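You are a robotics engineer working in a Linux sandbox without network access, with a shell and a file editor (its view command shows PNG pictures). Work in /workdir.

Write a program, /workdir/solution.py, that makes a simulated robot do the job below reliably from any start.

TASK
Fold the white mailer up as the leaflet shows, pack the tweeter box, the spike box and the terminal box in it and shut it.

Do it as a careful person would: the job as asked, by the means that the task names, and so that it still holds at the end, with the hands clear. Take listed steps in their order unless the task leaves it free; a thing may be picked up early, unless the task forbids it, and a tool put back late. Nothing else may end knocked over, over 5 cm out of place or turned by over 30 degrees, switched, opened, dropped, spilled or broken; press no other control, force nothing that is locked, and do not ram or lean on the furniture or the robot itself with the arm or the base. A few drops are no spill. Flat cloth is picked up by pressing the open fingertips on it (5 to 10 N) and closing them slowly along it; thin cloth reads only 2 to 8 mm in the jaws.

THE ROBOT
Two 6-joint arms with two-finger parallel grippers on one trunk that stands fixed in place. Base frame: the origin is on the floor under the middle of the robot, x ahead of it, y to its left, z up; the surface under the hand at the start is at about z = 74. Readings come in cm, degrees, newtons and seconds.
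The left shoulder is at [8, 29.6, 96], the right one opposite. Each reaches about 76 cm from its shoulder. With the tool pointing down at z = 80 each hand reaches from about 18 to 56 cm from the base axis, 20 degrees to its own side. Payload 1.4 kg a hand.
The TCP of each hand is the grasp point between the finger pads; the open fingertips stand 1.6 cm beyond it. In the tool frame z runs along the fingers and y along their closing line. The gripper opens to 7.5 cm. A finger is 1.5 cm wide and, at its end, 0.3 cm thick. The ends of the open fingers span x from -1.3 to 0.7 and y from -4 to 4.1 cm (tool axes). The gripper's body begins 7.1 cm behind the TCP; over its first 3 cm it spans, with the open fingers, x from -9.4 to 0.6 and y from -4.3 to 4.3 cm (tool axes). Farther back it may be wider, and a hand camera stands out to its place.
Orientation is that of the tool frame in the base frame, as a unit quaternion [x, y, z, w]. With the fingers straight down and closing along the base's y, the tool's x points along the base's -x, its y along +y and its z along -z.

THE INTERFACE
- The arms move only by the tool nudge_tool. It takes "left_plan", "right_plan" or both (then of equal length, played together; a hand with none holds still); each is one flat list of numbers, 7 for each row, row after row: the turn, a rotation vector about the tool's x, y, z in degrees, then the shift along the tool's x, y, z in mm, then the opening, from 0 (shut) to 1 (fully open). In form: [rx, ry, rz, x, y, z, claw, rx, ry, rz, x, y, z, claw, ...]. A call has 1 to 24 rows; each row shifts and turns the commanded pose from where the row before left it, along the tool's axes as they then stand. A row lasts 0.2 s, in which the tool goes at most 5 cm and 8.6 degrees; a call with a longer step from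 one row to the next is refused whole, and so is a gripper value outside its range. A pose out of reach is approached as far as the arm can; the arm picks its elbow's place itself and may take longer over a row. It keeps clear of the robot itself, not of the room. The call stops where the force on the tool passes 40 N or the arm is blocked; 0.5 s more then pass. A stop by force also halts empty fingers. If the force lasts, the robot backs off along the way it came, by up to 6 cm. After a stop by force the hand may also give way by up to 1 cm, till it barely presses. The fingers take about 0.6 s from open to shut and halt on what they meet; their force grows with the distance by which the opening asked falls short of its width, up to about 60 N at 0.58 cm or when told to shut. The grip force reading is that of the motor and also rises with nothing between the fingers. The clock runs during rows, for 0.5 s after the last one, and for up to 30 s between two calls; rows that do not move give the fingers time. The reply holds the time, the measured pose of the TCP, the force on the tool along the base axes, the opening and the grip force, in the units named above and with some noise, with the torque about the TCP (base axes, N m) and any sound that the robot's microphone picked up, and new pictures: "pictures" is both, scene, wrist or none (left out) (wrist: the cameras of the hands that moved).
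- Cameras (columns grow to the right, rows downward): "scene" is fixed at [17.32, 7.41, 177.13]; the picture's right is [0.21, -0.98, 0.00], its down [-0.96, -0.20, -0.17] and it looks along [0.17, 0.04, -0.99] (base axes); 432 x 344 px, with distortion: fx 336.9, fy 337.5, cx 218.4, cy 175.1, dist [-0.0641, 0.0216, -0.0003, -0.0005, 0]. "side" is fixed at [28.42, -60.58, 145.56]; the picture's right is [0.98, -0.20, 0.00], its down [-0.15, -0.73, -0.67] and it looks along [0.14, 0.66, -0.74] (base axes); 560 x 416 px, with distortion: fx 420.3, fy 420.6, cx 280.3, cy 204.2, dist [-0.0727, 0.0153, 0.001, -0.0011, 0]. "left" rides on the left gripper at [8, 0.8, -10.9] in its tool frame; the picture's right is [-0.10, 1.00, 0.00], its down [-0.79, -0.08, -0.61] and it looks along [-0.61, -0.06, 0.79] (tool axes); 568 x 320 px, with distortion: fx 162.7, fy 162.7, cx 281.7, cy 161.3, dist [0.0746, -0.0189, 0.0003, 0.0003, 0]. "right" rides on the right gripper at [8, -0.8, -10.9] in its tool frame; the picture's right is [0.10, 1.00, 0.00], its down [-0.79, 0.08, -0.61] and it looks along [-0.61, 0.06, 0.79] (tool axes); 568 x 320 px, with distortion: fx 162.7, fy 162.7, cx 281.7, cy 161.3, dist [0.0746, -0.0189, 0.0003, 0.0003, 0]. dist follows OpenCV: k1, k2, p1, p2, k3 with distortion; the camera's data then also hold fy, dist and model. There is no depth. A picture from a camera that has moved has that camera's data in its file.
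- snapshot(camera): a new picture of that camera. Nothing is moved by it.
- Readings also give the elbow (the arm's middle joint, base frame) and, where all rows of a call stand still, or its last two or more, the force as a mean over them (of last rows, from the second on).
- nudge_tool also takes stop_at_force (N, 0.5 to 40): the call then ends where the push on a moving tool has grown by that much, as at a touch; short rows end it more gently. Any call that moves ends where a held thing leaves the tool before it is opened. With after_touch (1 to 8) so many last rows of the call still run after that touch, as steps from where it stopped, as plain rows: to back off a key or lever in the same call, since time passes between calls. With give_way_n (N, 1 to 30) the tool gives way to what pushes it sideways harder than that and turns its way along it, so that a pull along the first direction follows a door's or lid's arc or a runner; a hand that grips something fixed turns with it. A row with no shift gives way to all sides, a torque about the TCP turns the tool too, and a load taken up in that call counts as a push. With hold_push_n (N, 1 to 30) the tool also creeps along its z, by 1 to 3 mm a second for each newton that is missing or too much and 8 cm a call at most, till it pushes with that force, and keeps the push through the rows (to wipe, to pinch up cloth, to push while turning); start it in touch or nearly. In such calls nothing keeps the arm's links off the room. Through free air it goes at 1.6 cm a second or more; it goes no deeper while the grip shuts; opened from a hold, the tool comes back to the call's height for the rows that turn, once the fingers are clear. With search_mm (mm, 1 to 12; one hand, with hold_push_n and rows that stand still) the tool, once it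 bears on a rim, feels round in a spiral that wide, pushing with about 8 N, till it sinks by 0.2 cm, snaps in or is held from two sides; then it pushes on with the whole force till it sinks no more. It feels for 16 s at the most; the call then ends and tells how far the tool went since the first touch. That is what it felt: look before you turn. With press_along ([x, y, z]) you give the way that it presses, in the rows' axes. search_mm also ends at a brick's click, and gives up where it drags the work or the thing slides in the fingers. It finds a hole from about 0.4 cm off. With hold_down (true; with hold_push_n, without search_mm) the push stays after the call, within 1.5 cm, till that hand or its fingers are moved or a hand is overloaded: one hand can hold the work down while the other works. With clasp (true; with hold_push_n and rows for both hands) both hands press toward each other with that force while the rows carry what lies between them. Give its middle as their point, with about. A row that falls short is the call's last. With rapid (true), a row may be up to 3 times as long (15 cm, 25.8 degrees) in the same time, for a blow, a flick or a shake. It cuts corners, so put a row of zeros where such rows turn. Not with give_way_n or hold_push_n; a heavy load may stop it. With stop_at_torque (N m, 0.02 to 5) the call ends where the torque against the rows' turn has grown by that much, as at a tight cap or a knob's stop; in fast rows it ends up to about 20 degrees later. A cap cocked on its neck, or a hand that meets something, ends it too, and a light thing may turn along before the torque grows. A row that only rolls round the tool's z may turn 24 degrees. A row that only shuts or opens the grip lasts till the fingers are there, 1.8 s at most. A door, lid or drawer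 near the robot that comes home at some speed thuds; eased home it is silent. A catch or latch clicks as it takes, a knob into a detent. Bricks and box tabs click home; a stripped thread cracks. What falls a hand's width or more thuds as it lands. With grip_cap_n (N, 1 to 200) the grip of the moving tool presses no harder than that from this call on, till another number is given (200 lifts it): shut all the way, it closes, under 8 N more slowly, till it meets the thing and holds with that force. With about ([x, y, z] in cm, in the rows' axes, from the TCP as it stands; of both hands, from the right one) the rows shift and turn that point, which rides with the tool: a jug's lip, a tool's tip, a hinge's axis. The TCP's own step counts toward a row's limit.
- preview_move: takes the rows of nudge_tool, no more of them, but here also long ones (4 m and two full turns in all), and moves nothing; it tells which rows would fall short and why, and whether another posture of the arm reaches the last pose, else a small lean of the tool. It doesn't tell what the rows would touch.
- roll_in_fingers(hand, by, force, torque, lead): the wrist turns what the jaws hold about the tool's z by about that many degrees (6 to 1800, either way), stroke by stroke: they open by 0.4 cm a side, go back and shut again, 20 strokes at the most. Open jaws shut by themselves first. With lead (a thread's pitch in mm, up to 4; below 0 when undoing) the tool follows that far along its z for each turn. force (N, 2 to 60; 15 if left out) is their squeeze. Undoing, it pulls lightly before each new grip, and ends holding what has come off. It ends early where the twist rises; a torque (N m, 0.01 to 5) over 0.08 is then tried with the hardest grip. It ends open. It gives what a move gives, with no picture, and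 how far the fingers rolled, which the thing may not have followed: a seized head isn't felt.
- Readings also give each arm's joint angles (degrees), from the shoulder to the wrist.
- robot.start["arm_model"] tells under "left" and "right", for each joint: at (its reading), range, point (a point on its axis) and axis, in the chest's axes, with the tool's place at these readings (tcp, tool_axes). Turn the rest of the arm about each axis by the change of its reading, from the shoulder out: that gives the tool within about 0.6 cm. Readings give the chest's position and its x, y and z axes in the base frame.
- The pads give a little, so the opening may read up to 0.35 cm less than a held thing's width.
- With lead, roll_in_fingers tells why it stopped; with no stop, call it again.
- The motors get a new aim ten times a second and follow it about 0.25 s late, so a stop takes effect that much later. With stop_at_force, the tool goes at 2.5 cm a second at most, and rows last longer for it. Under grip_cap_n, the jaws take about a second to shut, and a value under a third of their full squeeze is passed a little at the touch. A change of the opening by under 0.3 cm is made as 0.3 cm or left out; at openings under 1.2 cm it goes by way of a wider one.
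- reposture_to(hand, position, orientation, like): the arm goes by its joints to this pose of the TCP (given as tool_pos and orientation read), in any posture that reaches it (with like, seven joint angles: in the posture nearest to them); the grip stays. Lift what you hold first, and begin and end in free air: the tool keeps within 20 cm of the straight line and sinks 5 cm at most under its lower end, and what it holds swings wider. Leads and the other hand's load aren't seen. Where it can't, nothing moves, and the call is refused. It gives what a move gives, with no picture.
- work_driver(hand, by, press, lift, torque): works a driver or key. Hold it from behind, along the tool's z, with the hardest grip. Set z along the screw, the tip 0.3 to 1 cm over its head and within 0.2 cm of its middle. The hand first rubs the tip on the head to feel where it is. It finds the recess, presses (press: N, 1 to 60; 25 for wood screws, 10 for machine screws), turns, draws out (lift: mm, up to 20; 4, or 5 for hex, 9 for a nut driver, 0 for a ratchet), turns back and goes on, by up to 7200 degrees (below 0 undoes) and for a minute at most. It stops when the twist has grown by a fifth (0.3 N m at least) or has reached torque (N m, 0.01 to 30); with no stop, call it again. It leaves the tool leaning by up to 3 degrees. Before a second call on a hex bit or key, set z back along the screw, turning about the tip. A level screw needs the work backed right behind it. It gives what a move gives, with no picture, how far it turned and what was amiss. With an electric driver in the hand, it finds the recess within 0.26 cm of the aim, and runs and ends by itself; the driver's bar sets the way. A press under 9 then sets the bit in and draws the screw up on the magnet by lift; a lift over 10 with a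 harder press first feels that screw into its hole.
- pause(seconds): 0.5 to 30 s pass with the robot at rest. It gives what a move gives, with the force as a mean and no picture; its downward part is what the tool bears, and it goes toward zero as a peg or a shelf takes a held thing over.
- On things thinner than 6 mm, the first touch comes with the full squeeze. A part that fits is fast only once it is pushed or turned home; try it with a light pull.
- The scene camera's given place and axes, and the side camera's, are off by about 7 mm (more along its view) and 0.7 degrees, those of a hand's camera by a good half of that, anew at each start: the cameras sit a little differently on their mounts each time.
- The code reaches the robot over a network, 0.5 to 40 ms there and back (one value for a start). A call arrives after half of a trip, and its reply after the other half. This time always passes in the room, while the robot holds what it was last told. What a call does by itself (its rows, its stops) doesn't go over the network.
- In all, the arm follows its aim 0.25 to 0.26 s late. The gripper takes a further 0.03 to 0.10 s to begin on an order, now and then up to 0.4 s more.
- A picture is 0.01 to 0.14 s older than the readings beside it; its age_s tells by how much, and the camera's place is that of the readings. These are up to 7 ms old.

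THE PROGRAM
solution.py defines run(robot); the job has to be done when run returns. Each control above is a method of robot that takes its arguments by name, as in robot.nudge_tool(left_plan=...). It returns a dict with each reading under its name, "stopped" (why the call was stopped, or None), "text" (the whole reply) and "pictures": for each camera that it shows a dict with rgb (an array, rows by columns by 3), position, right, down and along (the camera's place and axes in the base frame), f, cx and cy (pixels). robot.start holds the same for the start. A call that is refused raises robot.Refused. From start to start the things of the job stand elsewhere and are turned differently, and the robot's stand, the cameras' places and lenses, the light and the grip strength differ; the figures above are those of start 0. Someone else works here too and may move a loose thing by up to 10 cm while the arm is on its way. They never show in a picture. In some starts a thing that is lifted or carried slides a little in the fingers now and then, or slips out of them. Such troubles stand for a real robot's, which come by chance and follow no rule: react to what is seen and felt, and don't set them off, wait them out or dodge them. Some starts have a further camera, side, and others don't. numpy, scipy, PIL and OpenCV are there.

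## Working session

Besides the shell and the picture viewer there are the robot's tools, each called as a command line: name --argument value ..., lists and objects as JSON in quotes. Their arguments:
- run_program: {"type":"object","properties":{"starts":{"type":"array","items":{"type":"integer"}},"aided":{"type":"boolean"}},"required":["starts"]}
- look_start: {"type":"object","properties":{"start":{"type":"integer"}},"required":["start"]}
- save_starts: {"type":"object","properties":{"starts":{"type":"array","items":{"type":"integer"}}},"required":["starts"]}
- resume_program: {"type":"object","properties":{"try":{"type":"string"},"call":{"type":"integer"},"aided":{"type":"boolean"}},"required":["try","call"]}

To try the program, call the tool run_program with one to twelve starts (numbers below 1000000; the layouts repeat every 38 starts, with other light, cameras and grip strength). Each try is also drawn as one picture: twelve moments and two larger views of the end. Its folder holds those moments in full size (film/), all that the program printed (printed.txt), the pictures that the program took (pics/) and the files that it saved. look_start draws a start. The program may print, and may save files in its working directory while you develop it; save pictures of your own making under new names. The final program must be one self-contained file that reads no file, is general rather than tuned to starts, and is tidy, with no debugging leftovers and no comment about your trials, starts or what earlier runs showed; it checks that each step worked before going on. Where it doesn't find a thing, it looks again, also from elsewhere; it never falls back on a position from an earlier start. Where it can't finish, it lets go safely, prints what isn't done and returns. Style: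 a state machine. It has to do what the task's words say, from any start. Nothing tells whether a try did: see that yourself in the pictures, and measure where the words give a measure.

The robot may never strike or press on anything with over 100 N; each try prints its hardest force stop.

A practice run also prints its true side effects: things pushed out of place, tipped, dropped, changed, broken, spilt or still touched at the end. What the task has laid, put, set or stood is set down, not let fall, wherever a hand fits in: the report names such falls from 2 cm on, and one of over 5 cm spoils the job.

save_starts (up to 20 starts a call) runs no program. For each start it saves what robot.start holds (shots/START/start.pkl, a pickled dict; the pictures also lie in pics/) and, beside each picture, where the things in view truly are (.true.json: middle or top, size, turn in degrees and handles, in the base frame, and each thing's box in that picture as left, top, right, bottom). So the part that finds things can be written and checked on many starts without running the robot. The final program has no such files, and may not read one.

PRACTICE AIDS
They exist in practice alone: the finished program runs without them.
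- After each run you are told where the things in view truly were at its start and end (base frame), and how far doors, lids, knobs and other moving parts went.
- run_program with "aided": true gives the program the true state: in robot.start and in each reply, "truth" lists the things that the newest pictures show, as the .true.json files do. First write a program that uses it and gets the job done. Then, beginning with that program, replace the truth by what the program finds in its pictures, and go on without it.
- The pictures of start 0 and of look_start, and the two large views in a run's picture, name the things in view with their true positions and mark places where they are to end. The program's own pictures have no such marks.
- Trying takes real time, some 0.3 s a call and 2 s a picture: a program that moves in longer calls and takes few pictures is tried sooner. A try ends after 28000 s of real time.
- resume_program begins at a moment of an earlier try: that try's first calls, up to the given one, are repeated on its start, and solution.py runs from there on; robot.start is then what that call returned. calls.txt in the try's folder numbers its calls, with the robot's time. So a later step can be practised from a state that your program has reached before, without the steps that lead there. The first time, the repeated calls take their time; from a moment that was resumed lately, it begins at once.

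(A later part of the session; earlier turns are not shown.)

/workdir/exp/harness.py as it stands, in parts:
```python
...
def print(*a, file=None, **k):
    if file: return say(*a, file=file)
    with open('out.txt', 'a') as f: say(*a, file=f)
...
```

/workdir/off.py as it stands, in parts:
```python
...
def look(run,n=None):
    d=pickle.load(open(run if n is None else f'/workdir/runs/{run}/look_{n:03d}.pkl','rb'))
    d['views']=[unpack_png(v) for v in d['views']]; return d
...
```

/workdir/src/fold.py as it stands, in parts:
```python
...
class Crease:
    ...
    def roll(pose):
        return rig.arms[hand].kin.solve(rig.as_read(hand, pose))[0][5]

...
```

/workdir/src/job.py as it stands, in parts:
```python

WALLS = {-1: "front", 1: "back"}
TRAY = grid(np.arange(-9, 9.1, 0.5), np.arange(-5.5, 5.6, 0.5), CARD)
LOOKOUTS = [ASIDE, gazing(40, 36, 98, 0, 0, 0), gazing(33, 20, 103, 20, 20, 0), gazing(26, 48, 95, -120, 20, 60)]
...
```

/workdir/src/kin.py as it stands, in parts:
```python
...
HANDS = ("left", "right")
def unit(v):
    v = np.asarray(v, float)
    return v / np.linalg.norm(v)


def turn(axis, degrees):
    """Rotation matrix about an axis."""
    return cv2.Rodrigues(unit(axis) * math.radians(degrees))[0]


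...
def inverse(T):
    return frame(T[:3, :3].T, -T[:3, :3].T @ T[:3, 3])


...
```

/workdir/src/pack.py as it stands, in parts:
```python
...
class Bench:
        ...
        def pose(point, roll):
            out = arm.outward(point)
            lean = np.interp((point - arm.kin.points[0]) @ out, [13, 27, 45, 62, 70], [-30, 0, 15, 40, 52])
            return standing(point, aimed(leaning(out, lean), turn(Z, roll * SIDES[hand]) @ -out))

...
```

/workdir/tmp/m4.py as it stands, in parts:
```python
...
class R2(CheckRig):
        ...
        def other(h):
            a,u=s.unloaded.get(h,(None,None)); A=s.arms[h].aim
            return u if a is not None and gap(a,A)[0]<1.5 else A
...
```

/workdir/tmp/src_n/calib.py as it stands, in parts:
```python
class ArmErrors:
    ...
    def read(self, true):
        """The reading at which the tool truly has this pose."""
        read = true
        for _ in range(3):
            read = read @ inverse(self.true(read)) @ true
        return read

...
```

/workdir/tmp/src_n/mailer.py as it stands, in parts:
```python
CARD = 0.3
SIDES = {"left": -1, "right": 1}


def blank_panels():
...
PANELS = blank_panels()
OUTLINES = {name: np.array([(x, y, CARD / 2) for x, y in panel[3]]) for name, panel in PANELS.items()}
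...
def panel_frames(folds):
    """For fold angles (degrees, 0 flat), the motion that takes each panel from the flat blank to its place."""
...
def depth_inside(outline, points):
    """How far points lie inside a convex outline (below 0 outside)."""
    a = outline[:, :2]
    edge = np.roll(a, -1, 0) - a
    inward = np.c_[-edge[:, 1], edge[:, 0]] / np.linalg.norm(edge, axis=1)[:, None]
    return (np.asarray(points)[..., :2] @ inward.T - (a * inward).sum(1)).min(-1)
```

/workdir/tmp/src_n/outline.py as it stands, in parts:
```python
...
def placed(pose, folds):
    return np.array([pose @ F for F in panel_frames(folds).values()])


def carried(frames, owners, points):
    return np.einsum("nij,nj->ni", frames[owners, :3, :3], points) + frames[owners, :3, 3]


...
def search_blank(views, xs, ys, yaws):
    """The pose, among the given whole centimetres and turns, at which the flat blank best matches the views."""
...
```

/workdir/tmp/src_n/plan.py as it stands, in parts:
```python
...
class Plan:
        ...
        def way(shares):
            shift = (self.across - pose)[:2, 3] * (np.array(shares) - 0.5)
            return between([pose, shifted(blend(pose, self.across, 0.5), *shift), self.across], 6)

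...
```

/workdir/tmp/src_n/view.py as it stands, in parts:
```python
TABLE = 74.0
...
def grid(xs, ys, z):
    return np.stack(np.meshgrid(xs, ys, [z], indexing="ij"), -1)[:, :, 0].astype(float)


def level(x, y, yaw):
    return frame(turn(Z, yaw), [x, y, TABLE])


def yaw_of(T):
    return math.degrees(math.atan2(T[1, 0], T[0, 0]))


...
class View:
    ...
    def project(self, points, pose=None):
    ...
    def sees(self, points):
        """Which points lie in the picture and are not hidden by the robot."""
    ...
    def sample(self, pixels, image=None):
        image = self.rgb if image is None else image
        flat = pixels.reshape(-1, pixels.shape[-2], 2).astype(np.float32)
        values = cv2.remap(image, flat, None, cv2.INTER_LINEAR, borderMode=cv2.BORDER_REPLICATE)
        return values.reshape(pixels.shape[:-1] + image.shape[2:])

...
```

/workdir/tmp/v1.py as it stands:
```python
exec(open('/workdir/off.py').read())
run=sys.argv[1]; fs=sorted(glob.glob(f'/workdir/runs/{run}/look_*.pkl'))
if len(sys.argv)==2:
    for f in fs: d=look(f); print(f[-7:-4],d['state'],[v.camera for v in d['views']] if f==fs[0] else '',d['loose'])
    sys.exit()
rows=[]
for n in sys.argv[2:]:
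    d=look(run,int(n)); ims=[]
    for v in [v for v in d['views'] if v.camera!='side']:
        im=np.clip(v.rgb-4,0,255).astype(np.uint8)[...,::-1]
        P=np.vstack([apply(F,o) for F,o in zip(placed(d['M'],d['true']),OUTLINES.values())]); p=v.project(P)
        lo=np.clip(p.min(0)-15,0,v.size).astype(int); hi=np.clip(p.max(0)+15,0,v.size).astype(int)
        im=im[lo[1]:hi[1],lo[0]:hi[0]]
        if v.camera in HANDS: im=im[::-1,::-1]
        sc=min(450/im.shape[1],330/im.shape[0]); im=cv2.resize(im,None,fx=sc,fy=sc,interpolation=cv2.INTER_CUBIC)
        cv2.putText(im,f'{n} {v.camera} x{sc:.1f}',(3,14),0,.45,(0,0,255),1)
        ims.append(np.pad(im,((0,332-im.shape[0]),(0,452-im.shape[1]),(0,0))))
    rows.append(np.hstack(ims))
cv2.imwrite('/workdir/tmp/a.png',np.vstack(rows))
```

View /workdir/tmp/a.png

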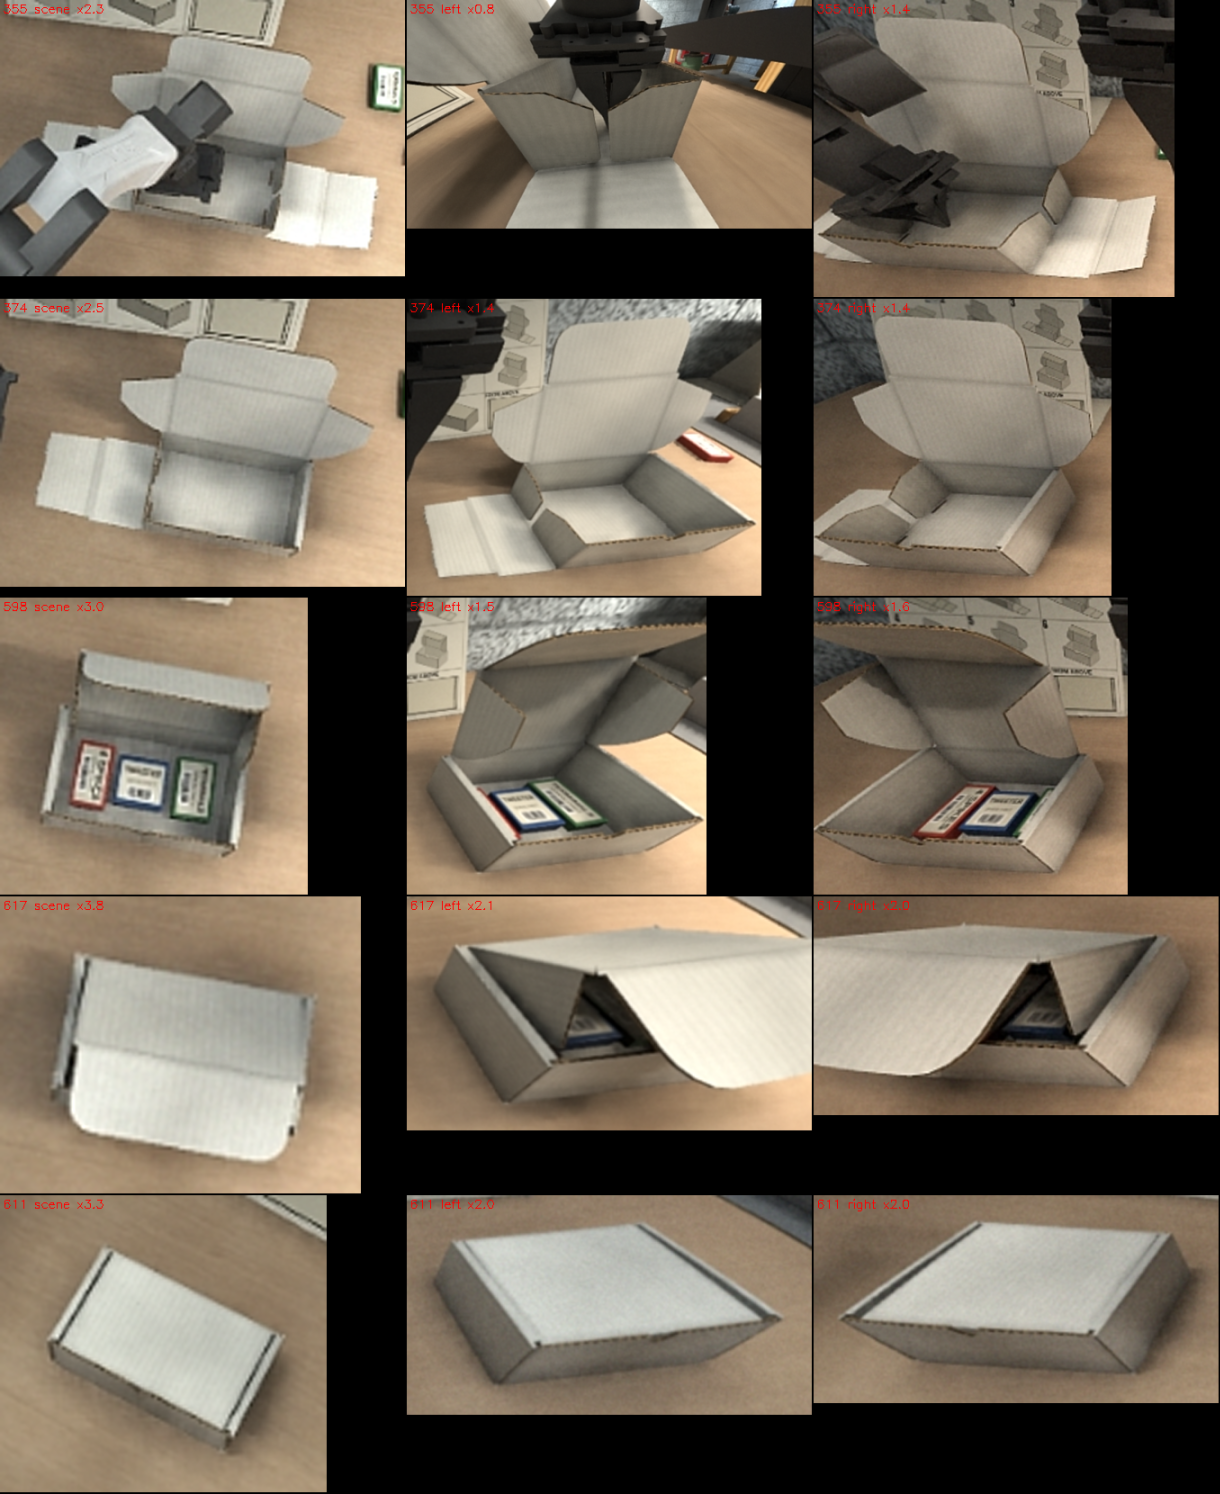

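```bash
cd /workdir; cat > src/track.py <<'E'


FOLDS = list(PANELS)[1:]
BEARINGS = 12


def line_samples(step=0.7):
    """Points along the cut edges and creases, the way out of the panel at each, the panel's number, and which are creases."""
    found = []
    for number, (name, outline) in enumerate(OUTLINES.items()):
        for a, b in zip(outline, np.roll(outline, -1, 0)):
            n, out = round(np.linalg.norm(b - a) / step), np.cross(unit(b - a), Z)
            for p in np.linspace(a, b, 2 * n + 1)[1::2]:
                beyond = [other for other in PANELS if depth_inside(OUTLINES[other], p + 0.04 * out) > 0]
                if not beyond or beyond[0] == PANELS[name][0]:
                    found.append((p, out, number, bool(beyond)))
    return [np.array(column) for column in zip(*found)]


def panel_map():
    """The number of the panel at each square millimetre of the flat blank."""
    points = grid(np.arange(-30, 30, 0.1), np.arange(-20, 40, 0.1), 0) + 0.05
    numbers = np.full(points.shape[:2], -1, np.int8)
    for number, outline in enumerate(OUTLINES.values()):
        numbers[depth_inside(outline, points) > -0.03] = number
    return numbers


def carriers(name):
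    return [name] + carriers(PANELS[name][0]) if name else []


LINES, LINE_OUTS, LINE_OWNERS, CREASED = line_samples()
PANEL_MAP = panel_map()
CARRIED_BY = {fold: np.array([fold in carriers(name) for name in PANELS]) for fold in FOLDS}


def edge_filter(angle, across):
    y, x = np.mgrid[-6:7, -6:7]
    u, v = x * math.cos(angle) + y * math.sin(angle), y * math.cos(angle) - x * math.sin(angle)
    kernel = v * np.exp(-0.5 * (u / 2.5) ** 2 - 0.5 * (v / across) ** 2)
    return (2 * kernel / np.abs(kernel).sum()).astype(np.float32)


class EdgeMap:
    """For each pixel of a view, freed of its lens's distortion, and each bearing: the evidence for an edge there."""

    def __init__(self, view):
        self.view, self.pose = view, view.pose
        pixels = grid(np.arange(view.size[1]), np.arange(view.size[0]), 0)[..., 1::-1]
        rays = np.dstack([(pixels - view.centre) / view.focal, np.ones(pixels.shape[:2])]) @ view.pose[:3, :3].T
        eye = view.pose[:3, 3]
        points = eye + rays * ((eye[2] - TABLE) / np.maximum(-rays[..., 2:], 0.3))
        seen = cv2.resize(cv2.erode(view.sees(points[2::4, 2::4]).astype(np.uint8), None, borderValue=0), view.size, interpolation=0)
        r, g, b = np.moveaxis(np.log(view.sample(view.project(points)) + 12), -1, 0)
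        light, red = (r + g + b) / 3, r - b
        steps = np.array([np.hypot(cv2.filter2D(light, -1, edge_filter(a, 0.8)), 2 * cv2.filter2D(red, -1, edge_filter(a, 1.1)))
                          for a in np.arange(BEARINGS) * math.pi / BEARINGS])
        clutter = cv2.GaussianBlur(steps.min(0), None, 4)
        maps = []
        for step in steps:
            peak = np.maximum(0, step - 0.8 * cv2.GaussianBlur(step, None, 3))
            maps.append(peak / (peak + G0 + G1 * clutter))
        self.sharp = np.array([(cv2.GaussianBlur(m, None, 0.8) - C0) * seen for m in maps])
        self.soft = np.array([(cv2.GaussianBlur(cv2.dilate(m, None), None, 1.5) - C1) * seen for m in maps])

    def pixels(self, points):
        p = (points - self.pose[:3, 3]) @ self.pose[:3, :3]
        return p[..., :2] / np.maximum(p[..., 2:], 1.0) * self.view.focal + self.view.centre

    def lines(self, frames, chosen):
        """For sets of panel frames: where the chosen line samples are in space, their bearing and their weight here."""
        F = frames[:, LINE_OWNERS[chosen]]
        R, normal = F[..., :3, :3], F[..., :3, 2]
        points, out = np.einsum("npij,pj->npi", R, LINES[chosen]) + F[..., :3, 3], np.einsum("npij,pj->npi", R, LINE_OUTS[chosen])
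        eye = self.pose[:3, 3]
        local = (points[:, None] - frames[:, :, None, :3, 3]) @ frames[..., :3, :3]
        e = (eye - frames[:, :, None, :3, 3]) @ frames[..., :3, :3]
        back = (CARD / 2 - local[..., 2]) / (e[..., 2] - local[..., 2] + 1e-6)
        cells = np.clip((local[..., :2] + back[..., None] * (e - local)[..., :2] + (30, 20)) * 10, 0, 599).astype(int)
        before = back * np.linalg.norm(eye - points, axis=-1)[:, None]
        hidden = ((before > 0.2) & (back < 1) & (PANEL_MAP[cells[..., 0], cells[..., 1]] == np.arange(len(PANELS))[:, None])).any(1)
        averted = (((eye - points) * out).sum(-1) < 0) | CREASED[chosen]
        points = points + normal * (np.sign(((eye - points) * normal).sum(-1)) * averted * CARD / 2)[..., None]
        run = self.pixels(points + 0.7 * np.cross(out, normal)) - self.pixels(points)
        bearing = np.round(np.arctan2(run[..., 1], run[..., 0]) * BEARINGS / math.pi).astype(int) % BEARINGS
        return points, bearing, ~hidden * np.minimum(np.linalg.norm(run, axis=-1), 3) * np.where(CREASED[chosen], WC, 1)

    def support(self, points, bearing, weight, sharp):
        x, y = np.moveaxis(np.clip(self.pixels(points) + 0.5, 0, self.view.size - 1).astype(int), -1, 0)
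        return ((self.sharp if sharp else self.soft)[bearing, y, x] * weight).sum(-1)


G0, G1, C0, C1, WC = 0.02, 2.0, 0.2, 0.3, 0.5
E
cat > tmp/v2.py <<'E'
exec(open('/workdir/off.py').read())
rows=[]
for a in sys.argv[1:]:
    run,n=a.split(':'); d=look(run,int(n)); ims=[]
    for v in [v for v in d['views'] if v.camera!='side']:
        t=time.time(); E=EdgeMap(v); t1=time.time(); fr=placed(d['M'],d['true'])[None]; P,b,w=E.lines(fr,slice(None)); print(len(LINES),'%.2f %.4f'%(t1-t,time.time()-t1),E.support(P,b,w,1),E.support(P,b,w,0),w.sum())
        p=E.pixels(P[0]); im=np.clip((E.sharp.max(0)+.2)*280,0,255).astype(np.uint8)
        lo=np.clip(p.min(0)-15,0,v.size).astype(int); hi=np.clip(p.max(0)+15,0,v.size).astype(int)
        im=im[lo[1]:hi[1],lo[0]:hi[0]]; sc=min(620/im.shape[1],460/im.shape[0]); im=cv2.cvtColor(cv2.resize(im,None,fx=sc,fy=sc,interpolation=cv2.INTER_CUBIC),8)
        for q in p[w[0]>0]: cv2.circle(im,tuple(np.round(((q-lo+.5)*sc-.5)*16).astype(int)),20,(0,0,255),-1,16,4)
        if v.camera in HANDS: im=im[::-1,::-1]
        ims.append(np.pad(im,((0,462-im.shape[0]),(0,622-im.shape[1]),(0,0))))
    rows.append(np.hstack(ims))
cv2.imwrite('/workdir/tmp/a.png',np.vstack(rows))
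E
python3 tmp/v2.py 088_start0:309 088_start0:598 088_start9:611
```

```text
616 0.34 0.0033 [228.5] [288.18] 976.899110457077
616 0.31 0.0022 [327.45] [382.94] 1311.0012248889375
616 0.29 0.0022 [239.45] [321.21] 1260.5143826187702
616 0.20 0.0022 [82.88] [120.04] 578.9328523114933
616 0.31 0.0031 [132.8] [209.57] 914.0194901196701
616 0.45 0.0037 [131.1] [212.41] 919.3706570425936
616 0.32 0.0035 [151.26] [171.88] 362.1298905028877
616 0.45 0.0038 [192.84] [206.33] 528.4275473569179
616 0.45 0.0039 [190.8] [207.77] 522.6697318919657
```

View /workdir/tmp/a.png

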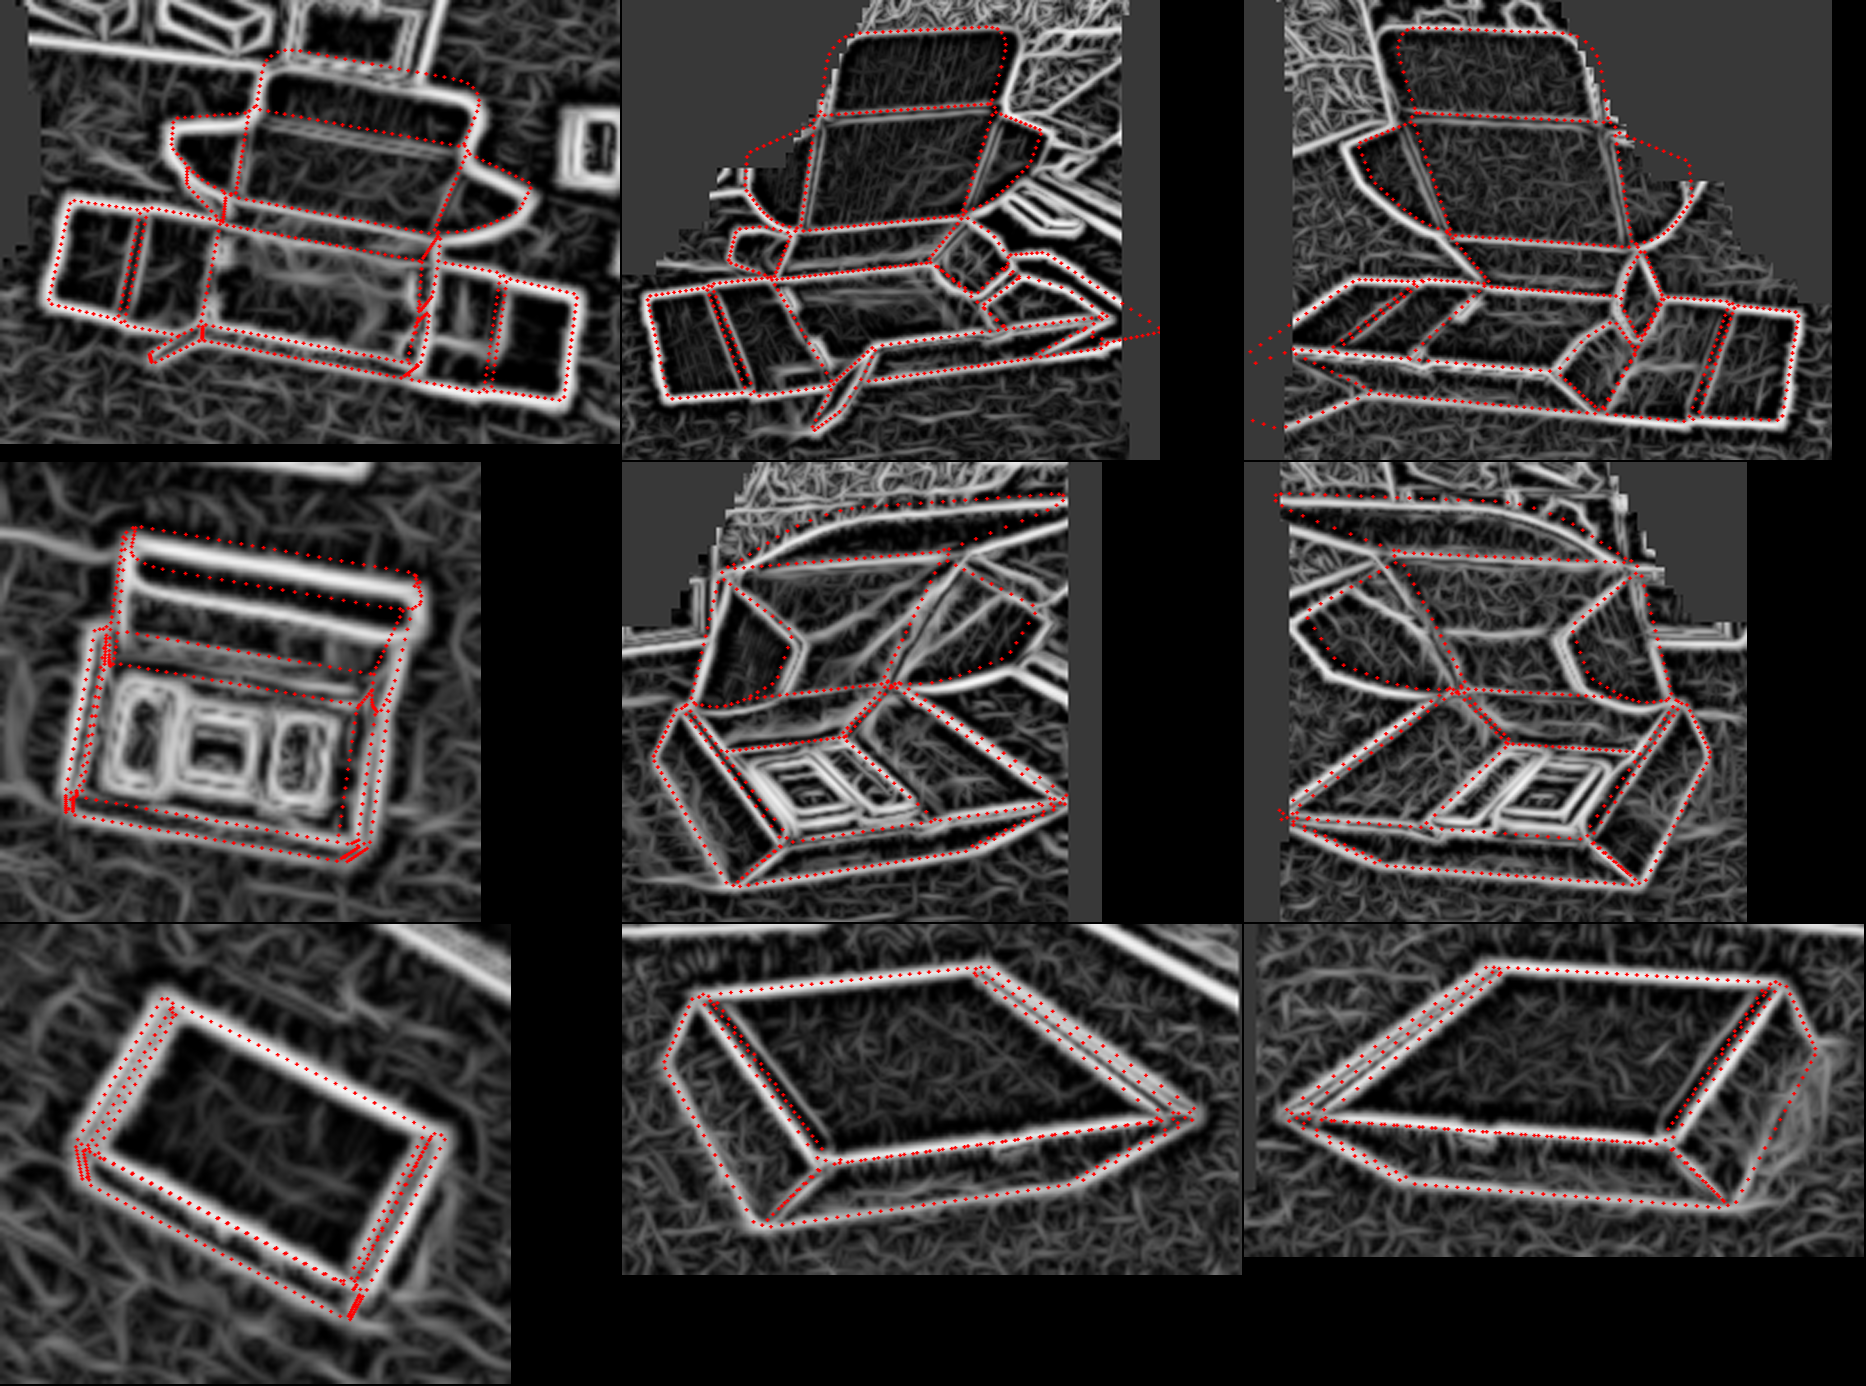

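```bash
cd /workdir; python3 - <<'E'
s=open('/workdir/src/outline.py').read()
s=s.replace('''    return np.einsum("...nij,nj->...ni", frames[..., owners, :3, :3], points) + frames[..., owners, :3, 3]''','''    F = frames[..., owners, :, :]
    return np.einsum("...nij,nj->...ni", F[..., :3, :3], points) + F[..., :3, 3]''')
open('/workdir/src/outline.py','w').write(s)
E
python3 tmp/v3.py '' one 088_start0 088_start9
```

```text
== 088_start0 n=27 4.8s mean [-0.   -0.12 -0.24] sd [0.09 0.15 0.27] | 246 stand_back LbE 90/-38 RbE -38/0? | 266 stand_front LfE 89/-37 LbE 89/-38 RbE -39/0? | 282 slide LbE -31/-38 RbE -31/0? | 336 turn_ears POSE 0.1 -0.3 -0.3 | 355 roll_side LbE 82/90 | 374 roll_side RbE 79/90 | 391 roll_side Linner 19/26 | 568 bend_tuck POSE -0.1 -0.3 0.3 | 583 turn_wing POSE 0.1 -0.3 -0.7 | 617 shut front 73/89? Rwing 108/95 | 634 shut POSE 0.1 -0.3 -0.0 front 63/89? Rwing 107/95 | 651 shut POSE 0.1 -0.3 -0.3 front 64/91 Rwing 107/95
== 088_start9 n=25 4.7s mean [ 0.   -0.06 -0.09] sd [0.08 0.1  0.23] | 263 stand_back RbE -38/0? | 283 stand_front RbE -37/0? | 325 turn_ears RbE 5/85? | 351 turn_ears RbE 5/85? | 427 roll_side RfE 80/90 RbE -27/90 Rinner 189/179 | 444 roll_side Linner 18/25 | 611 shut tuck 104/88? Lwing 22/95
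```

```bash
cd /workdir; cat > tmp/v4.py <<'E'
import os; os.environ['OMP_NUM_THREADS']=os.environ['OPENBLAS_NUM_THREADS']='1'
exec(open('/workdir/off.py').read()); cv2.setNumThreads(1); exec(sys.argv[1])
def one(run):
    R={}
    for f in sorted(glob.glob(f'/workdir/runs/{run}/look_*.pkl')):
        d=look(f)
        if d['M'] is None or d['state'] in('roll_side','shut'): continue
        stage='flat' if d['true']['back']<30 else 'open' if d['true']['left outer']<60 else 'tray'
        if sum(k[0]==stage for k in R for _ in R[k])>=9: continue
        t=Tracker(d['views'],d['M'],d['true'],{}); low=~CARRIED_BY['lid'][LINE_OWNERS]
        s0=t.polish(t.polish(t.expected,['lid'],False),['lid'],True); t.costs*=0
        for m in t.maps:
            if m.view.camera=='side': continue
            s=t.shift(s0,[m],.6,.06,np.arange(-1.2,1.3,.3),True); e=inverse(d['M'])@level(*s[:3]); R.setdefault((stage,m.view.camera),[]).append([e[0,3],e[1,3],yaw_of(e)])
    return run+''.join(f'\n  {st} '+' '.join(f"{c} {np.mean(R[st,c],0).round(2)}" for c in('scene','left','right')) for st in('flat','open','tray') if (st,'scene') in R)
if __name__=='__main__':
    from multiprocessing import Pool
    for r in Pool(2).imap(one,sys.argv[2:]): print(r,flush=True)
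E
python3 tmp/v4.py '' 088_start0 088_start9 088_start21 088_start30 088_start23 088_start33
```

```text
088_start0
  flat scene [ 0.09  0.03 -0.  ] left [-0.06 -0.06  0.3 ] right [ 0.12  0.07 -0.  ]
  open scene [-0.16  0.02 -0.4 ] left [-0.3   0.02 -0.1 ] right [ 0.    0.06 -0.5 ]
  tray scene [-0.09 -0.24 -0.3 ] left [-0.15 -0.36 -0.1 ] right [ 0.12 -0.08 -0.3 ]
088_start9
  flat scene [0.13 0.03 0.2 ] left [-0.06  0.11  0.3 ] right [0.21 0.09 0.2 ]
  open scene [-0.1  0.  -0.2] left [-0.22  0.06 -0.3 ] right [ 0.    0.02 -0.3 ]
  tray scene [ 0.03 -0.16 -0.2 ] left [-0.14 -0.08 -0.  ] right [ 0.02 -0.02 -0.  ]
088_start21
  flat scene [-0.03  0.05  0.1 ] left [-0.12 -0.12  0.1 ] right [-0.01  0.09 -0.1 ]
  open scene [ 0.02  0.04 -0.1 ] left [-0.2  -0.12 -0.1 ] right [ 0.16  0.   -0.1 ]
  tray scene [-0.12  0.    0.3 ] left [-0.14 -0.08 -0.1 ] right [-0.02 -0.06  0.2 ]
088_start30
  flat scene [-0.02  0.   -0.  ] left [-0.21  0.06  0.2 ] right [ 0.05 -0.07  0.1 ]
  open scene [0.06 0.14 0.1 ] left [-0.08  0.06  0.1 ] right [0.04 0.02 0.  ]
  tray scene [ 0.08 -0.    0.  ] left [-0.1  -0.04 -0.4 ] right [ 0.2  -0.07  0.  ]
088_start23
  flat scene [-0.11 -0.01  0.2 ] left [-0.04  0.01 -0.1 ] right [-0.03 -0.   -0.1 ]
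  open scene [ 0.02  0.14 -0.  ] left [-0.14  0.14 -0.4 ] right [ 0.    0.24 -0.1 ]
  tray scene [-0.14  0.06 -0.  ] left [-0.24  0.   -0.4 ] right [-0.14  0.1   0.1 ]
088_start33
  flat scene [ 0.06  0.   -0.  ] left [-0.01 -0.03 -0.  ] right [ 0.1 -0.2  0.3]
  open scene [-0.06  0.1   0.2 ] left [-0.18 -0.   -0.1 ] right [0.02 0.06 0.1 ]
  tray scene [-0.14  0.06  0.1 ] left [-0.16 -0.04 -0.1 ] right [ 0.12 -0.02  0.3 ]
```

```bash
cd /workdir; python3 - <<'E'
s=open('/workdir/src/track.py').read()
a=s.index('G0, G1, C0')
s=s[:a]+'''G0, G1, C0, C1, WC = 0.02, 2.0, 0.2, 0.3, 0.5
JUMP, POSE_JUMP = 15, 13


class Tracker:
    """Finds the mailer's state (x, y, turn and the fold angles) for which its edges best match the views."""
    SWINGS = {"front": (0, 115, 7), "back": (0, 115, 20), "lid": (-45, 93, 16), "tuck": (-15, 120, 6), "ear": (-75, 150, 5),
              "outer": (0, 93, 12), "top": (0, 92, 7), "inner": (0, 135, 7), "wing": (-45, 150, 6)}

    def __init__(self, views):
        self.maps = [EdgeMap(view) for view in views]
        self.guess = None

    @staticmethod
    def frames(states):
        poses = np.array([level(*state[:3]) for state in states])
        return np.stack([poses @ F for F in panel_frames(dict(zip(FOLDS, states.T[3:]))).values()], 1)

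    def doubt(self, states):
        off = ((states - self.guess) / ([2, 2, 5] + [12] * len(FOLDS))) ** 2
        return (([POSE_JUMP] * 3 + [JUMP] * len(FOLDS)) * off / (1 + off)).sum(-1)

    def scores(self, states, sharp, moving=None):
        frames, chosen = self.frames(states), CARRIED_BY[moving][LINE_OWNERS] if moving else slice(None)
        sunk = np.maximum(0, TABLE - 0.2 - carried(frames, LINE_OWNERS[chosen], LINES[chosen])[..., 2]).sum(1)
        return sum(m.support(*m.lines(frames, chosen), sharp) for m in self.maps) - self.doubt(states) - 5 * sunk

    def best(self, states, sharp, moving=None):
        return states[self.scores(np.array(states), sharp, moving).argmax()]

    def shift(self, state, maps, reach, step, turns, sharp):
        """The best state with the same folds, within a reach (cm) and among the given turns."""
        steps = np.arange(-round(reach / step), round(reach / step) + 1) * step
        shifts, found = grid(steps, steps, 0).reshape(-1, 3), []
        for angle in turns:
            turned = state + angle * np.eye(len(state))[2]
            states = turned + np.pad(shifts, [(0, 0), (0, len(FOLDS))])
            scores = -self.doubt(states)
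            for m in maps:
                points, bearing, weight = m.lines(self.frames(turned[None]), slice(None))
                used = np.flatnonzero(weight[0])[::2 - sharp]
                scores += m.support(points[:, used] + shifts[:, None], bearing[:, used], weight[:, used], sharp) * (2 - sharp)
            found.append((scores.max(), states[scores.argmax()]))
        return max(found, key=lambda item: item[0])[1]

    @staticmethod
    def turned(state, name, angles, steady=None):
        """States with a fold at each of the angles; a steady fold beyond it turns the other way."""
        states = np.tile(state, (len(angles), 1))
        states[:, 3 + FOLDS.index(name)] = angles
        if steady:
            states[:, 3 + FOLDS.index(steady)] -= angles - state[3 + FOLDS.index(name)]
        return states

    @staticmethod
    def is_free(state, name):
        """Whether a fold can swing, or is shut in by others."""
        folds, side = dict(zip(FOLDS, state[3:])), name.split()[0]
        if name in WALLS.values():
            return max(folds["left outer"], folds["right outer"]) < 80
        if name.endswith(("wing", "tuck")):
            return folds["lid"] < 75
        return folds[f"{side} outer"] < 80 if name.endswith(("ear", "top", "inner")) else True

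    def scan(self, state, name):
        """Tries a fold through its whole range."""
        low, high, radius = self.SWINGS[name.split()[-1]]
        states = self.turned(state, name, np.arange(low, high, 25 / radius))
        scores = self.scores(states, False, name)
        peaks = [k for k in np.argsort(-scores) if scores[k] == scores[max(0, k - 2):k + 3].max()]
        return self.best([state, *states[peaks[:3]]], False)

    def polish(self, state, name, sharp):
        low, high, radius = self.SWINGS[name.split()[-1]]
        angles = np.clip(state[3 + FOLDS.index(name)] + np.arange(-3, 4) * (6 if sharp else 14) / radius, low, high)
        beyond = [other for other in FOLDS if name in carriers(other)[1:] and other.endswith(("lid", "tuck", "inner"))]
        return self.best(np.vstack([self.turned(state, name, angles, steady) for steady in [None] + beyond[:1]]), sharp, name)

    def search(self, pose, folds, first):
        """From a guess, seeks the mailer's place and tries every free fold, some of them first."""
        state = self.guess = np.array([*pose[:2, 3], yaw_of(pose), *(folds[name] for name in FOLDS)], float)
        far = self.shift(state, self.maps[:1], 12, 0.7, np.arange(-30, 31, 2.5), False)
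        state = self.best([self.shift(start, self.maps, 1, 0.25, range(-3, 4), False) for start in (state, far)], False)
        for name in [*first, *sorted(FOLDS, key=lambda name: name.endswith("ear"))]:
            if self.is_free(state, name) and not name.endswith("top"):
                state = self.polish(self.scan(state, name), name, False)
        return self.scores(state[None], False)[0], state, self.guess

    def track(self, pose, folds, expected):
        """Gives the pose and the folds after a step that was expected to change some of them."""
        guesses = [{**folds, **expected}] + [folds] * bool(expected)
        _, state, self.guess = max((self.search(pose, guess, expected) for guess in guesses), key=lambda found: found[0])
        for step in (0.1, 0.05):
            state = self.shift(state, self.maps, 3 * step, step, np.arange(-2, 3) * 4 * step, True)
            for name in FOLDS:
                if self.is_free(state, name) or name in WALLS.values():
                    state = self.polish(state, name, True)
        return level(*state[:3]), dict(zip(FOLDS, state[3:]))


def track_mailer(views, pose, folds, loose):
    return Tracker([v for v in views if v.camera != "side"]).track(pose, folds, {n: a for n, a in loose.items() if n != "pose"})
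'''
open('/workdir/src/track.py','w').write(s)
s=open('/workdir/src/job.py').read()
s=s.replace('WALLS = {-1: "front", 1: "back"}\n','')
open('/workdir/src/job.py','w').write(s)
s=open('/workdir/src/mailer.py').read()
s=s.replace('SIDES = {"left": -1, "right": 1}\n','SIDES = {"left": -1, "right": 1}\nWALLS = {-1: "front", 1: "back"}\n')
open('/workdir/src/mailer.py','w').write(s)
E
time python3 tmp/v3.py 'TOL=8' seq 088_start0 088_start9 088_start21 088_start23 088_start30 088_start33
```

```text
== 088_start0 n=27 4.8s mean [-0.01 -0.11 -0.23] sd [0.1  0.13 0.29] | 205 raise_front POSE -0.3 0.2 -1.0 | 246 stand_back LbE 91/-38 RbE -37/0? | 266 stand_front LfE -4/-37 LbE 91/-38 RbE -38/0? | 282 slide RbE -31/0? | 336 turn_ears POSE 0.1 -0.3 -0.5 | 583 turn_wing POSE 0.2 -0.3 -0.5 | 617 shut Rwing 104/95 | 634 shut Lwing 110/95 | 651 shut Lwing 116/95
== 088_start9 n=25 5.0s mean [-0.01 -0.06 -0.19] sd [0.12 0.12 0.32] | 263 stand_back LbE -2/-37 RbE -36/0? | 283 stand_front LfE -4/-38 LbE -2/-37 RbE -37/0? | 325 turn_ears POSE -0.1 -0.4 -0.2 RbE 2/85? | 351 turn_ears RbE 4/85? | 405 roll_side LfE -2/88 | 611 shut POSE 0.3 -0.3 -0.4
== 088_start21 n=26 4.8s mean [0.63 0.61 3.85] sd [ 2.94  3.15 17.76] | 172 turn_blank POSE 15.3 16.4 92.6 front 87/0? Louter 67/-0 Lwing 78/0 | 202 turn_blank Louter 87/-0? | 245 park Louter 87/-0? | 287 park Louter 86/-0? | 302 turn_blank LfE 9/0 Louter 80/-0? | 320 raise_front Louter 80/-0? | 339 raise_back Louter 80/-0? | 362 stand_back LbE -5/-39 Louter 79/-0? RbE -38/0? | 382 stand_front LfE 1/-39 LbE -3/-39 Louter 79/-0? RbE -38/0? | 398 slide RbE -31/0?
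== 088_start23 n=28 4.7s mean [-0.12  0.04 -0.01] sd [0.08 0.11 0.18] | 230 stand_back RbE -38/0? | 252 stand_front POSE 0.0 0.4 -0.1 RbE -37/0? | 291 park POSE -0.1 0.3 -0.1 RbE -37/0? | 319 slide POSE -0.3 0.0 0.0 RbE -33/0? | 357 park RbE -33/0?
== 088_start30 n=24 4.6s mean [-0.02 -0.02  0.06] sd [0.1  0.08 0.2 ] | 287 turn_ears LbE -29/-37
== 088_start33 n=24 4.9s mean [-0.04 -0.02  0.15] sd [0.13 0.09 0.25] | 209 stand_back RbE -41/0? | 229 stand_front POSE -0.1 0.3 -0.4 RbE -39/0? | 245 slide RbE -30/-39 | 271 turn_ears LbE -26/-39? | 553 bend_tuck POSE -0.3 -0.1 0.1 lid 41/-19?
real	6m20.269s
user	12m3.939s
sys	0m5.980s
```

```bash
cd /workdir; python3 - <<'E'
s=open('/workdir/src/track.py').read()
a=s.index('    def search(self')
s=s[:a]+'''    def search(self, pose, folds, loose, turns):
        """From a guess, seeks the mailer's place and tries the loose folds in turn."""
        state = self.guess = np.array([*pose[:2, 3], yaw_of(pose), *(folds[name] for name in FOLDS)], float)
        far = self.shift(state, self.maps[:1], 12, 0.7, np.arange(-turns, turns + 1, 2.5), False)
        state = self.best([self.shift(start, self.maps, 1, 0.25, range(-3, 4), False) for start in (state, far)], False)
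        for name in loose:
            if self.is_free(state, name) and not name.endswith("top"):
                state = self.polish(self.scan(state, name), name, False)
        return self.scores(state[None], False)[0], state, self.guess

    def track(self, pose, folds, expected, loose, turns):
        """After a step that was expected to change some folds: the pose, the folds, and how well their edges are seen."""
        guesses, order = [{**folds, **expected}] + [folds] * bool(expected), [*expected, *(name for name in FOLDS if name in loose)]
        _, state, self.guess = max((self.search(pose, guess, order, turns) for guess in guesses), key=lambda found: found[0])
        for step in (0.1, 0.05):
            state = self.shift(state, self.maps, 3 * step, step, np.arange(-2, 3) * 4 * step, True)
            for name in FOLDS:
                if name in order and (self.is_free(state, name) or name in WALLS.values()):
                    state = self.polish(state, name, True)
        lines = [m.lines(self.frames(state[None]), slice(None)) for m in self.maps]
        quality = sum(m.support(*line, False)[0] for m, line in zip(self.maps, lines)) / sum(line[2].sum() for line in lines)
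        return level(*state[:3]), dict(zip(FOLDS, state[3:])), quality
'''
open('/workdir/src/track.py','w').write(s)
s=open('/workdir/tmp/v3.py').read()
s=s.replace("out=[];E=[];","out=[];E=[];L=set();Q=[];FE={};")
s=s.replace("""        P,F=st=track_mailer(d['views'],pose,folds,d['loose']);""","""        ex={n:a for n,a in d['loose'].items() if n!='pose'}; V=[v for v in d['views'] if v.camera!='side']; folds=dict(folds)
        if d['state']=='turn_blank': pose=search_blank(V,(15,65),(-30,35),np.arange(0,360,4))
        for w in WALLS.values():
            if d['state']=='stand_'+w: folds.update({f'{s} {w} ear':-38 for s in SIDES})
        if d['state']=='slide': L|={n for n in FOLDS if 'ear' in n}
        L|=set(ex); loose=L
        if len(ex)==1 and d['state']=='roll_side': V=[v for v in V if v.camera in('scene',list(ex)[0].split()[0])]; loose=()
        P,F,q=st=Tracker(V).track(pose,folds,ex,loose,100 if d['state']=='slide' else 30); Q.append(q)
        for n in L:
            if n in d['seen']: FE.setdefault(n.split()[-1],[]).append(F[n]-d['true'][n])
       """)
s=s.replace("""mean {E.mean(0)} sd {E.std(0)} | '""","""q {min(Q):.2f}-{max(Q):.2f} '+' '.join(f'{n} {np.median(v):.0f}±{np.std(v):.0f}' for n,v in FE.items())+' | '""")
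s=s.replace("np.hypot(*E[-1][:2])>.3 or abs(E[-1][2])>1","np.hypot(*E[-1][:2])>.42 or abs(E[-1][2])>1.2").replace("else 12)","else 12) and not('ear' in n and n not in d['seen'] and b==0)")
open('/workdir/tmp/v3.py','w').write(s)
E
time python3 tmp/v3.py 'TOL=8' seq 088_start21 088_start9 084_start0 084_start21 084_start30 084_start33 084_start6 084_start9 079_start30 079_start21
```

```text
== 088_start21 n=26 3.7s q 0.19-0.39 front 1±1 back 1±1 lid -2±1 ear 1±1 inner -3±4 outer -1±1 top 3±3 wing 1±2 | 
== 088_start9 n=25 3.8s q 0.24-0.39 front 1±1 back 0±1 lid -0±1 ear 1±1 inner -10±2 outer -2±1 top 10±1 tuck -2±1 wing 0±1 | 325 turn_ears RbE 4/85? | 351 turn_ears RbE 4/85?
== 084_start0 n=18 4.0s q 0.19-0.37 front 1±1 back 0±1 lid -0±1 ear 1±2 inner 5±23 outer 1±7 top -28±24 | 348 roll_side Router 15/90? | 383 roll_side Rinner 106/118? | 438 roll_side POSE -0.2 -0.4 -0.9 RbE 101/88? Router 19/3 | 469 roll_side front 75/89?
== 084_start21 n=21 4.3s q 0.04-0.38 front 1±1 back -32±23 lid -0±5 ear 0±34 inner -63±3 outer -90±2 top -63±2 | 399 stand_front LfE -38/-21 RfE -38/-21 | 415 slide RbE -26/-38 | 528 roll_side POSE -8.3 4.6 1.8 back 48/82 LfE 89/67 Louter 0/-8 RfE 4/90 Router 0/90 Rinner 55/180 | 544 slide POSE -8.6 4.4 1.7 back 50/82 lid -10/-19 LfE 88/39 RfE 5/90 Router 0/90 Rinner 53/180 | 560 slide POSE -8.3 4.5 3.9 back 23/82 lid -7/-19 LfE 87/39 Louter 0/-14 RfE -1/90 Router 4/90 Rinner 52/180
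== 084_start30 n=22 4.6s q 0.22-0.36 front 1±1 back 0±1 lid -0±2 ear 1±2 inner 3±43 outer -4±3 top 67±35 | 281 slide RbE -29/-39 | 423 roll_side front 72/85? | 470 roll_side Rinner 186/64 | 487 slide Rinner 186/64 | 519 roll_side Router 13/90? Rinner 185/156
== 084_start33 n=16 5.1s q 0.24-0.34 front -1±1 back 1±1 lid -1±1 ear 1±1 | 247 stand_front LfE -38/0 RfE -38/0? | 268 stand_front RfE -38/0? | 289 stand_front RfE -38/0?
== 084_start6 n=23 5.3s q 0.19-0.36 front 1±1 back -0±1 lid 1±1 ear 1±3 inner -71±68 outer -4±1 top 69±9 | 411 roll_side Rinner 7/25? | 435 roll_side back 64/87? RfE 70/79 Rinner 187/56 | 452 slide back 66/87? Rinner 186/56 | 484 roll_side front 78/90? back 66/87? | 500 slide back 69/87? | 526 roll_side POSE -0.4 -0.4 -0.7 RfE 89/79
== 084_start9 n=20 4.6s q 0.22-0.38 front 1±1 back 1±1 lid -2±1 ear 1±1 inner -62±2 outer -4±0 top 60±1 | 334 stand_front LfE -38/0 RfE -38/-0 | 444 roll_side LfE 71/89? | 482 park LfE 70/89?
== 079_start30 n=27 4.8s q 0.03-0.36 front 1±3 back 0±3 lid 1±2 ear 1±1 | 271 stand_front LfE -38/-1 RfE -38/-1 | 281 park POSE -7.5 -1.4 23.8 LfE -38/-1 LbE -38/-24 RfE -38/-1 | 298 stand_front LfE -38/-1 LbE -38/-17 RfE -38/-1? RbE -38/-17 | 315 stand_front LfE -38/-10 LbE -38/-17 RfE -38/-10 RbE -38/-17 | 352 turn_ears RbE 6/-17? | 365 slide RbE 5/-17? | 389 turn_ears back 88/74? RbE 88/-17? | 407 turn_ears back 87/74? RbE 93/-17? | 425 turn_ears back 87/74? RbE 95/-17? | 443 turn_ears back 88/74? RbE 96/-17? | 461 turn_ears back 88/74? RbE 95/-17?
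== 079_start21 n=20 4.8s q 0.12-0.28 front -0±1 back 0±0 lid 2±1 | 281 stand_back back 85/-0? | 298 raise_back back 85/-0? | 315 raise_back back 85/-0? | 332 raise_back back 86/-0? | 349 raise_back back 85/-0? | 366 raise_back back 85/-0?
real	8m11.430s
user	15m47.870s
sys	0m8.809s
```

```bash
cd /workdir; sed -i 's/return folds\[f"{side} outer"\] < 80 if name.endswith(("ear", "top", "inner")) else True/return not name.endswith("ear") or folds[f"{side} outer"] < 80/' src/track.py; python3 tmp/v1.py 084_start21 528; cp tmp/a.png tmp/b.png; python3 tmp/v1.py 084_start30 470; cp tmp/a.png tmp/c.png; python3 tmp/v1.py 079_start30 271 281;  python3 -c "
import cv2,numpy as np; cv2.imwrite('tmp/a.png',cv2.resize(np.vstack([cv2.imread('tmp/%s.png'%c) for c in 'bca']),None,fx=.8,fy=.8,interpolation=cv2.INTER_AREA))"; grep -A3 '#27[0-9] \|#28[0-9] ' runs/079_start30/out.txt | head -12
```

```text
grep: runs/079_start30/out.txt: No such file or directory
```

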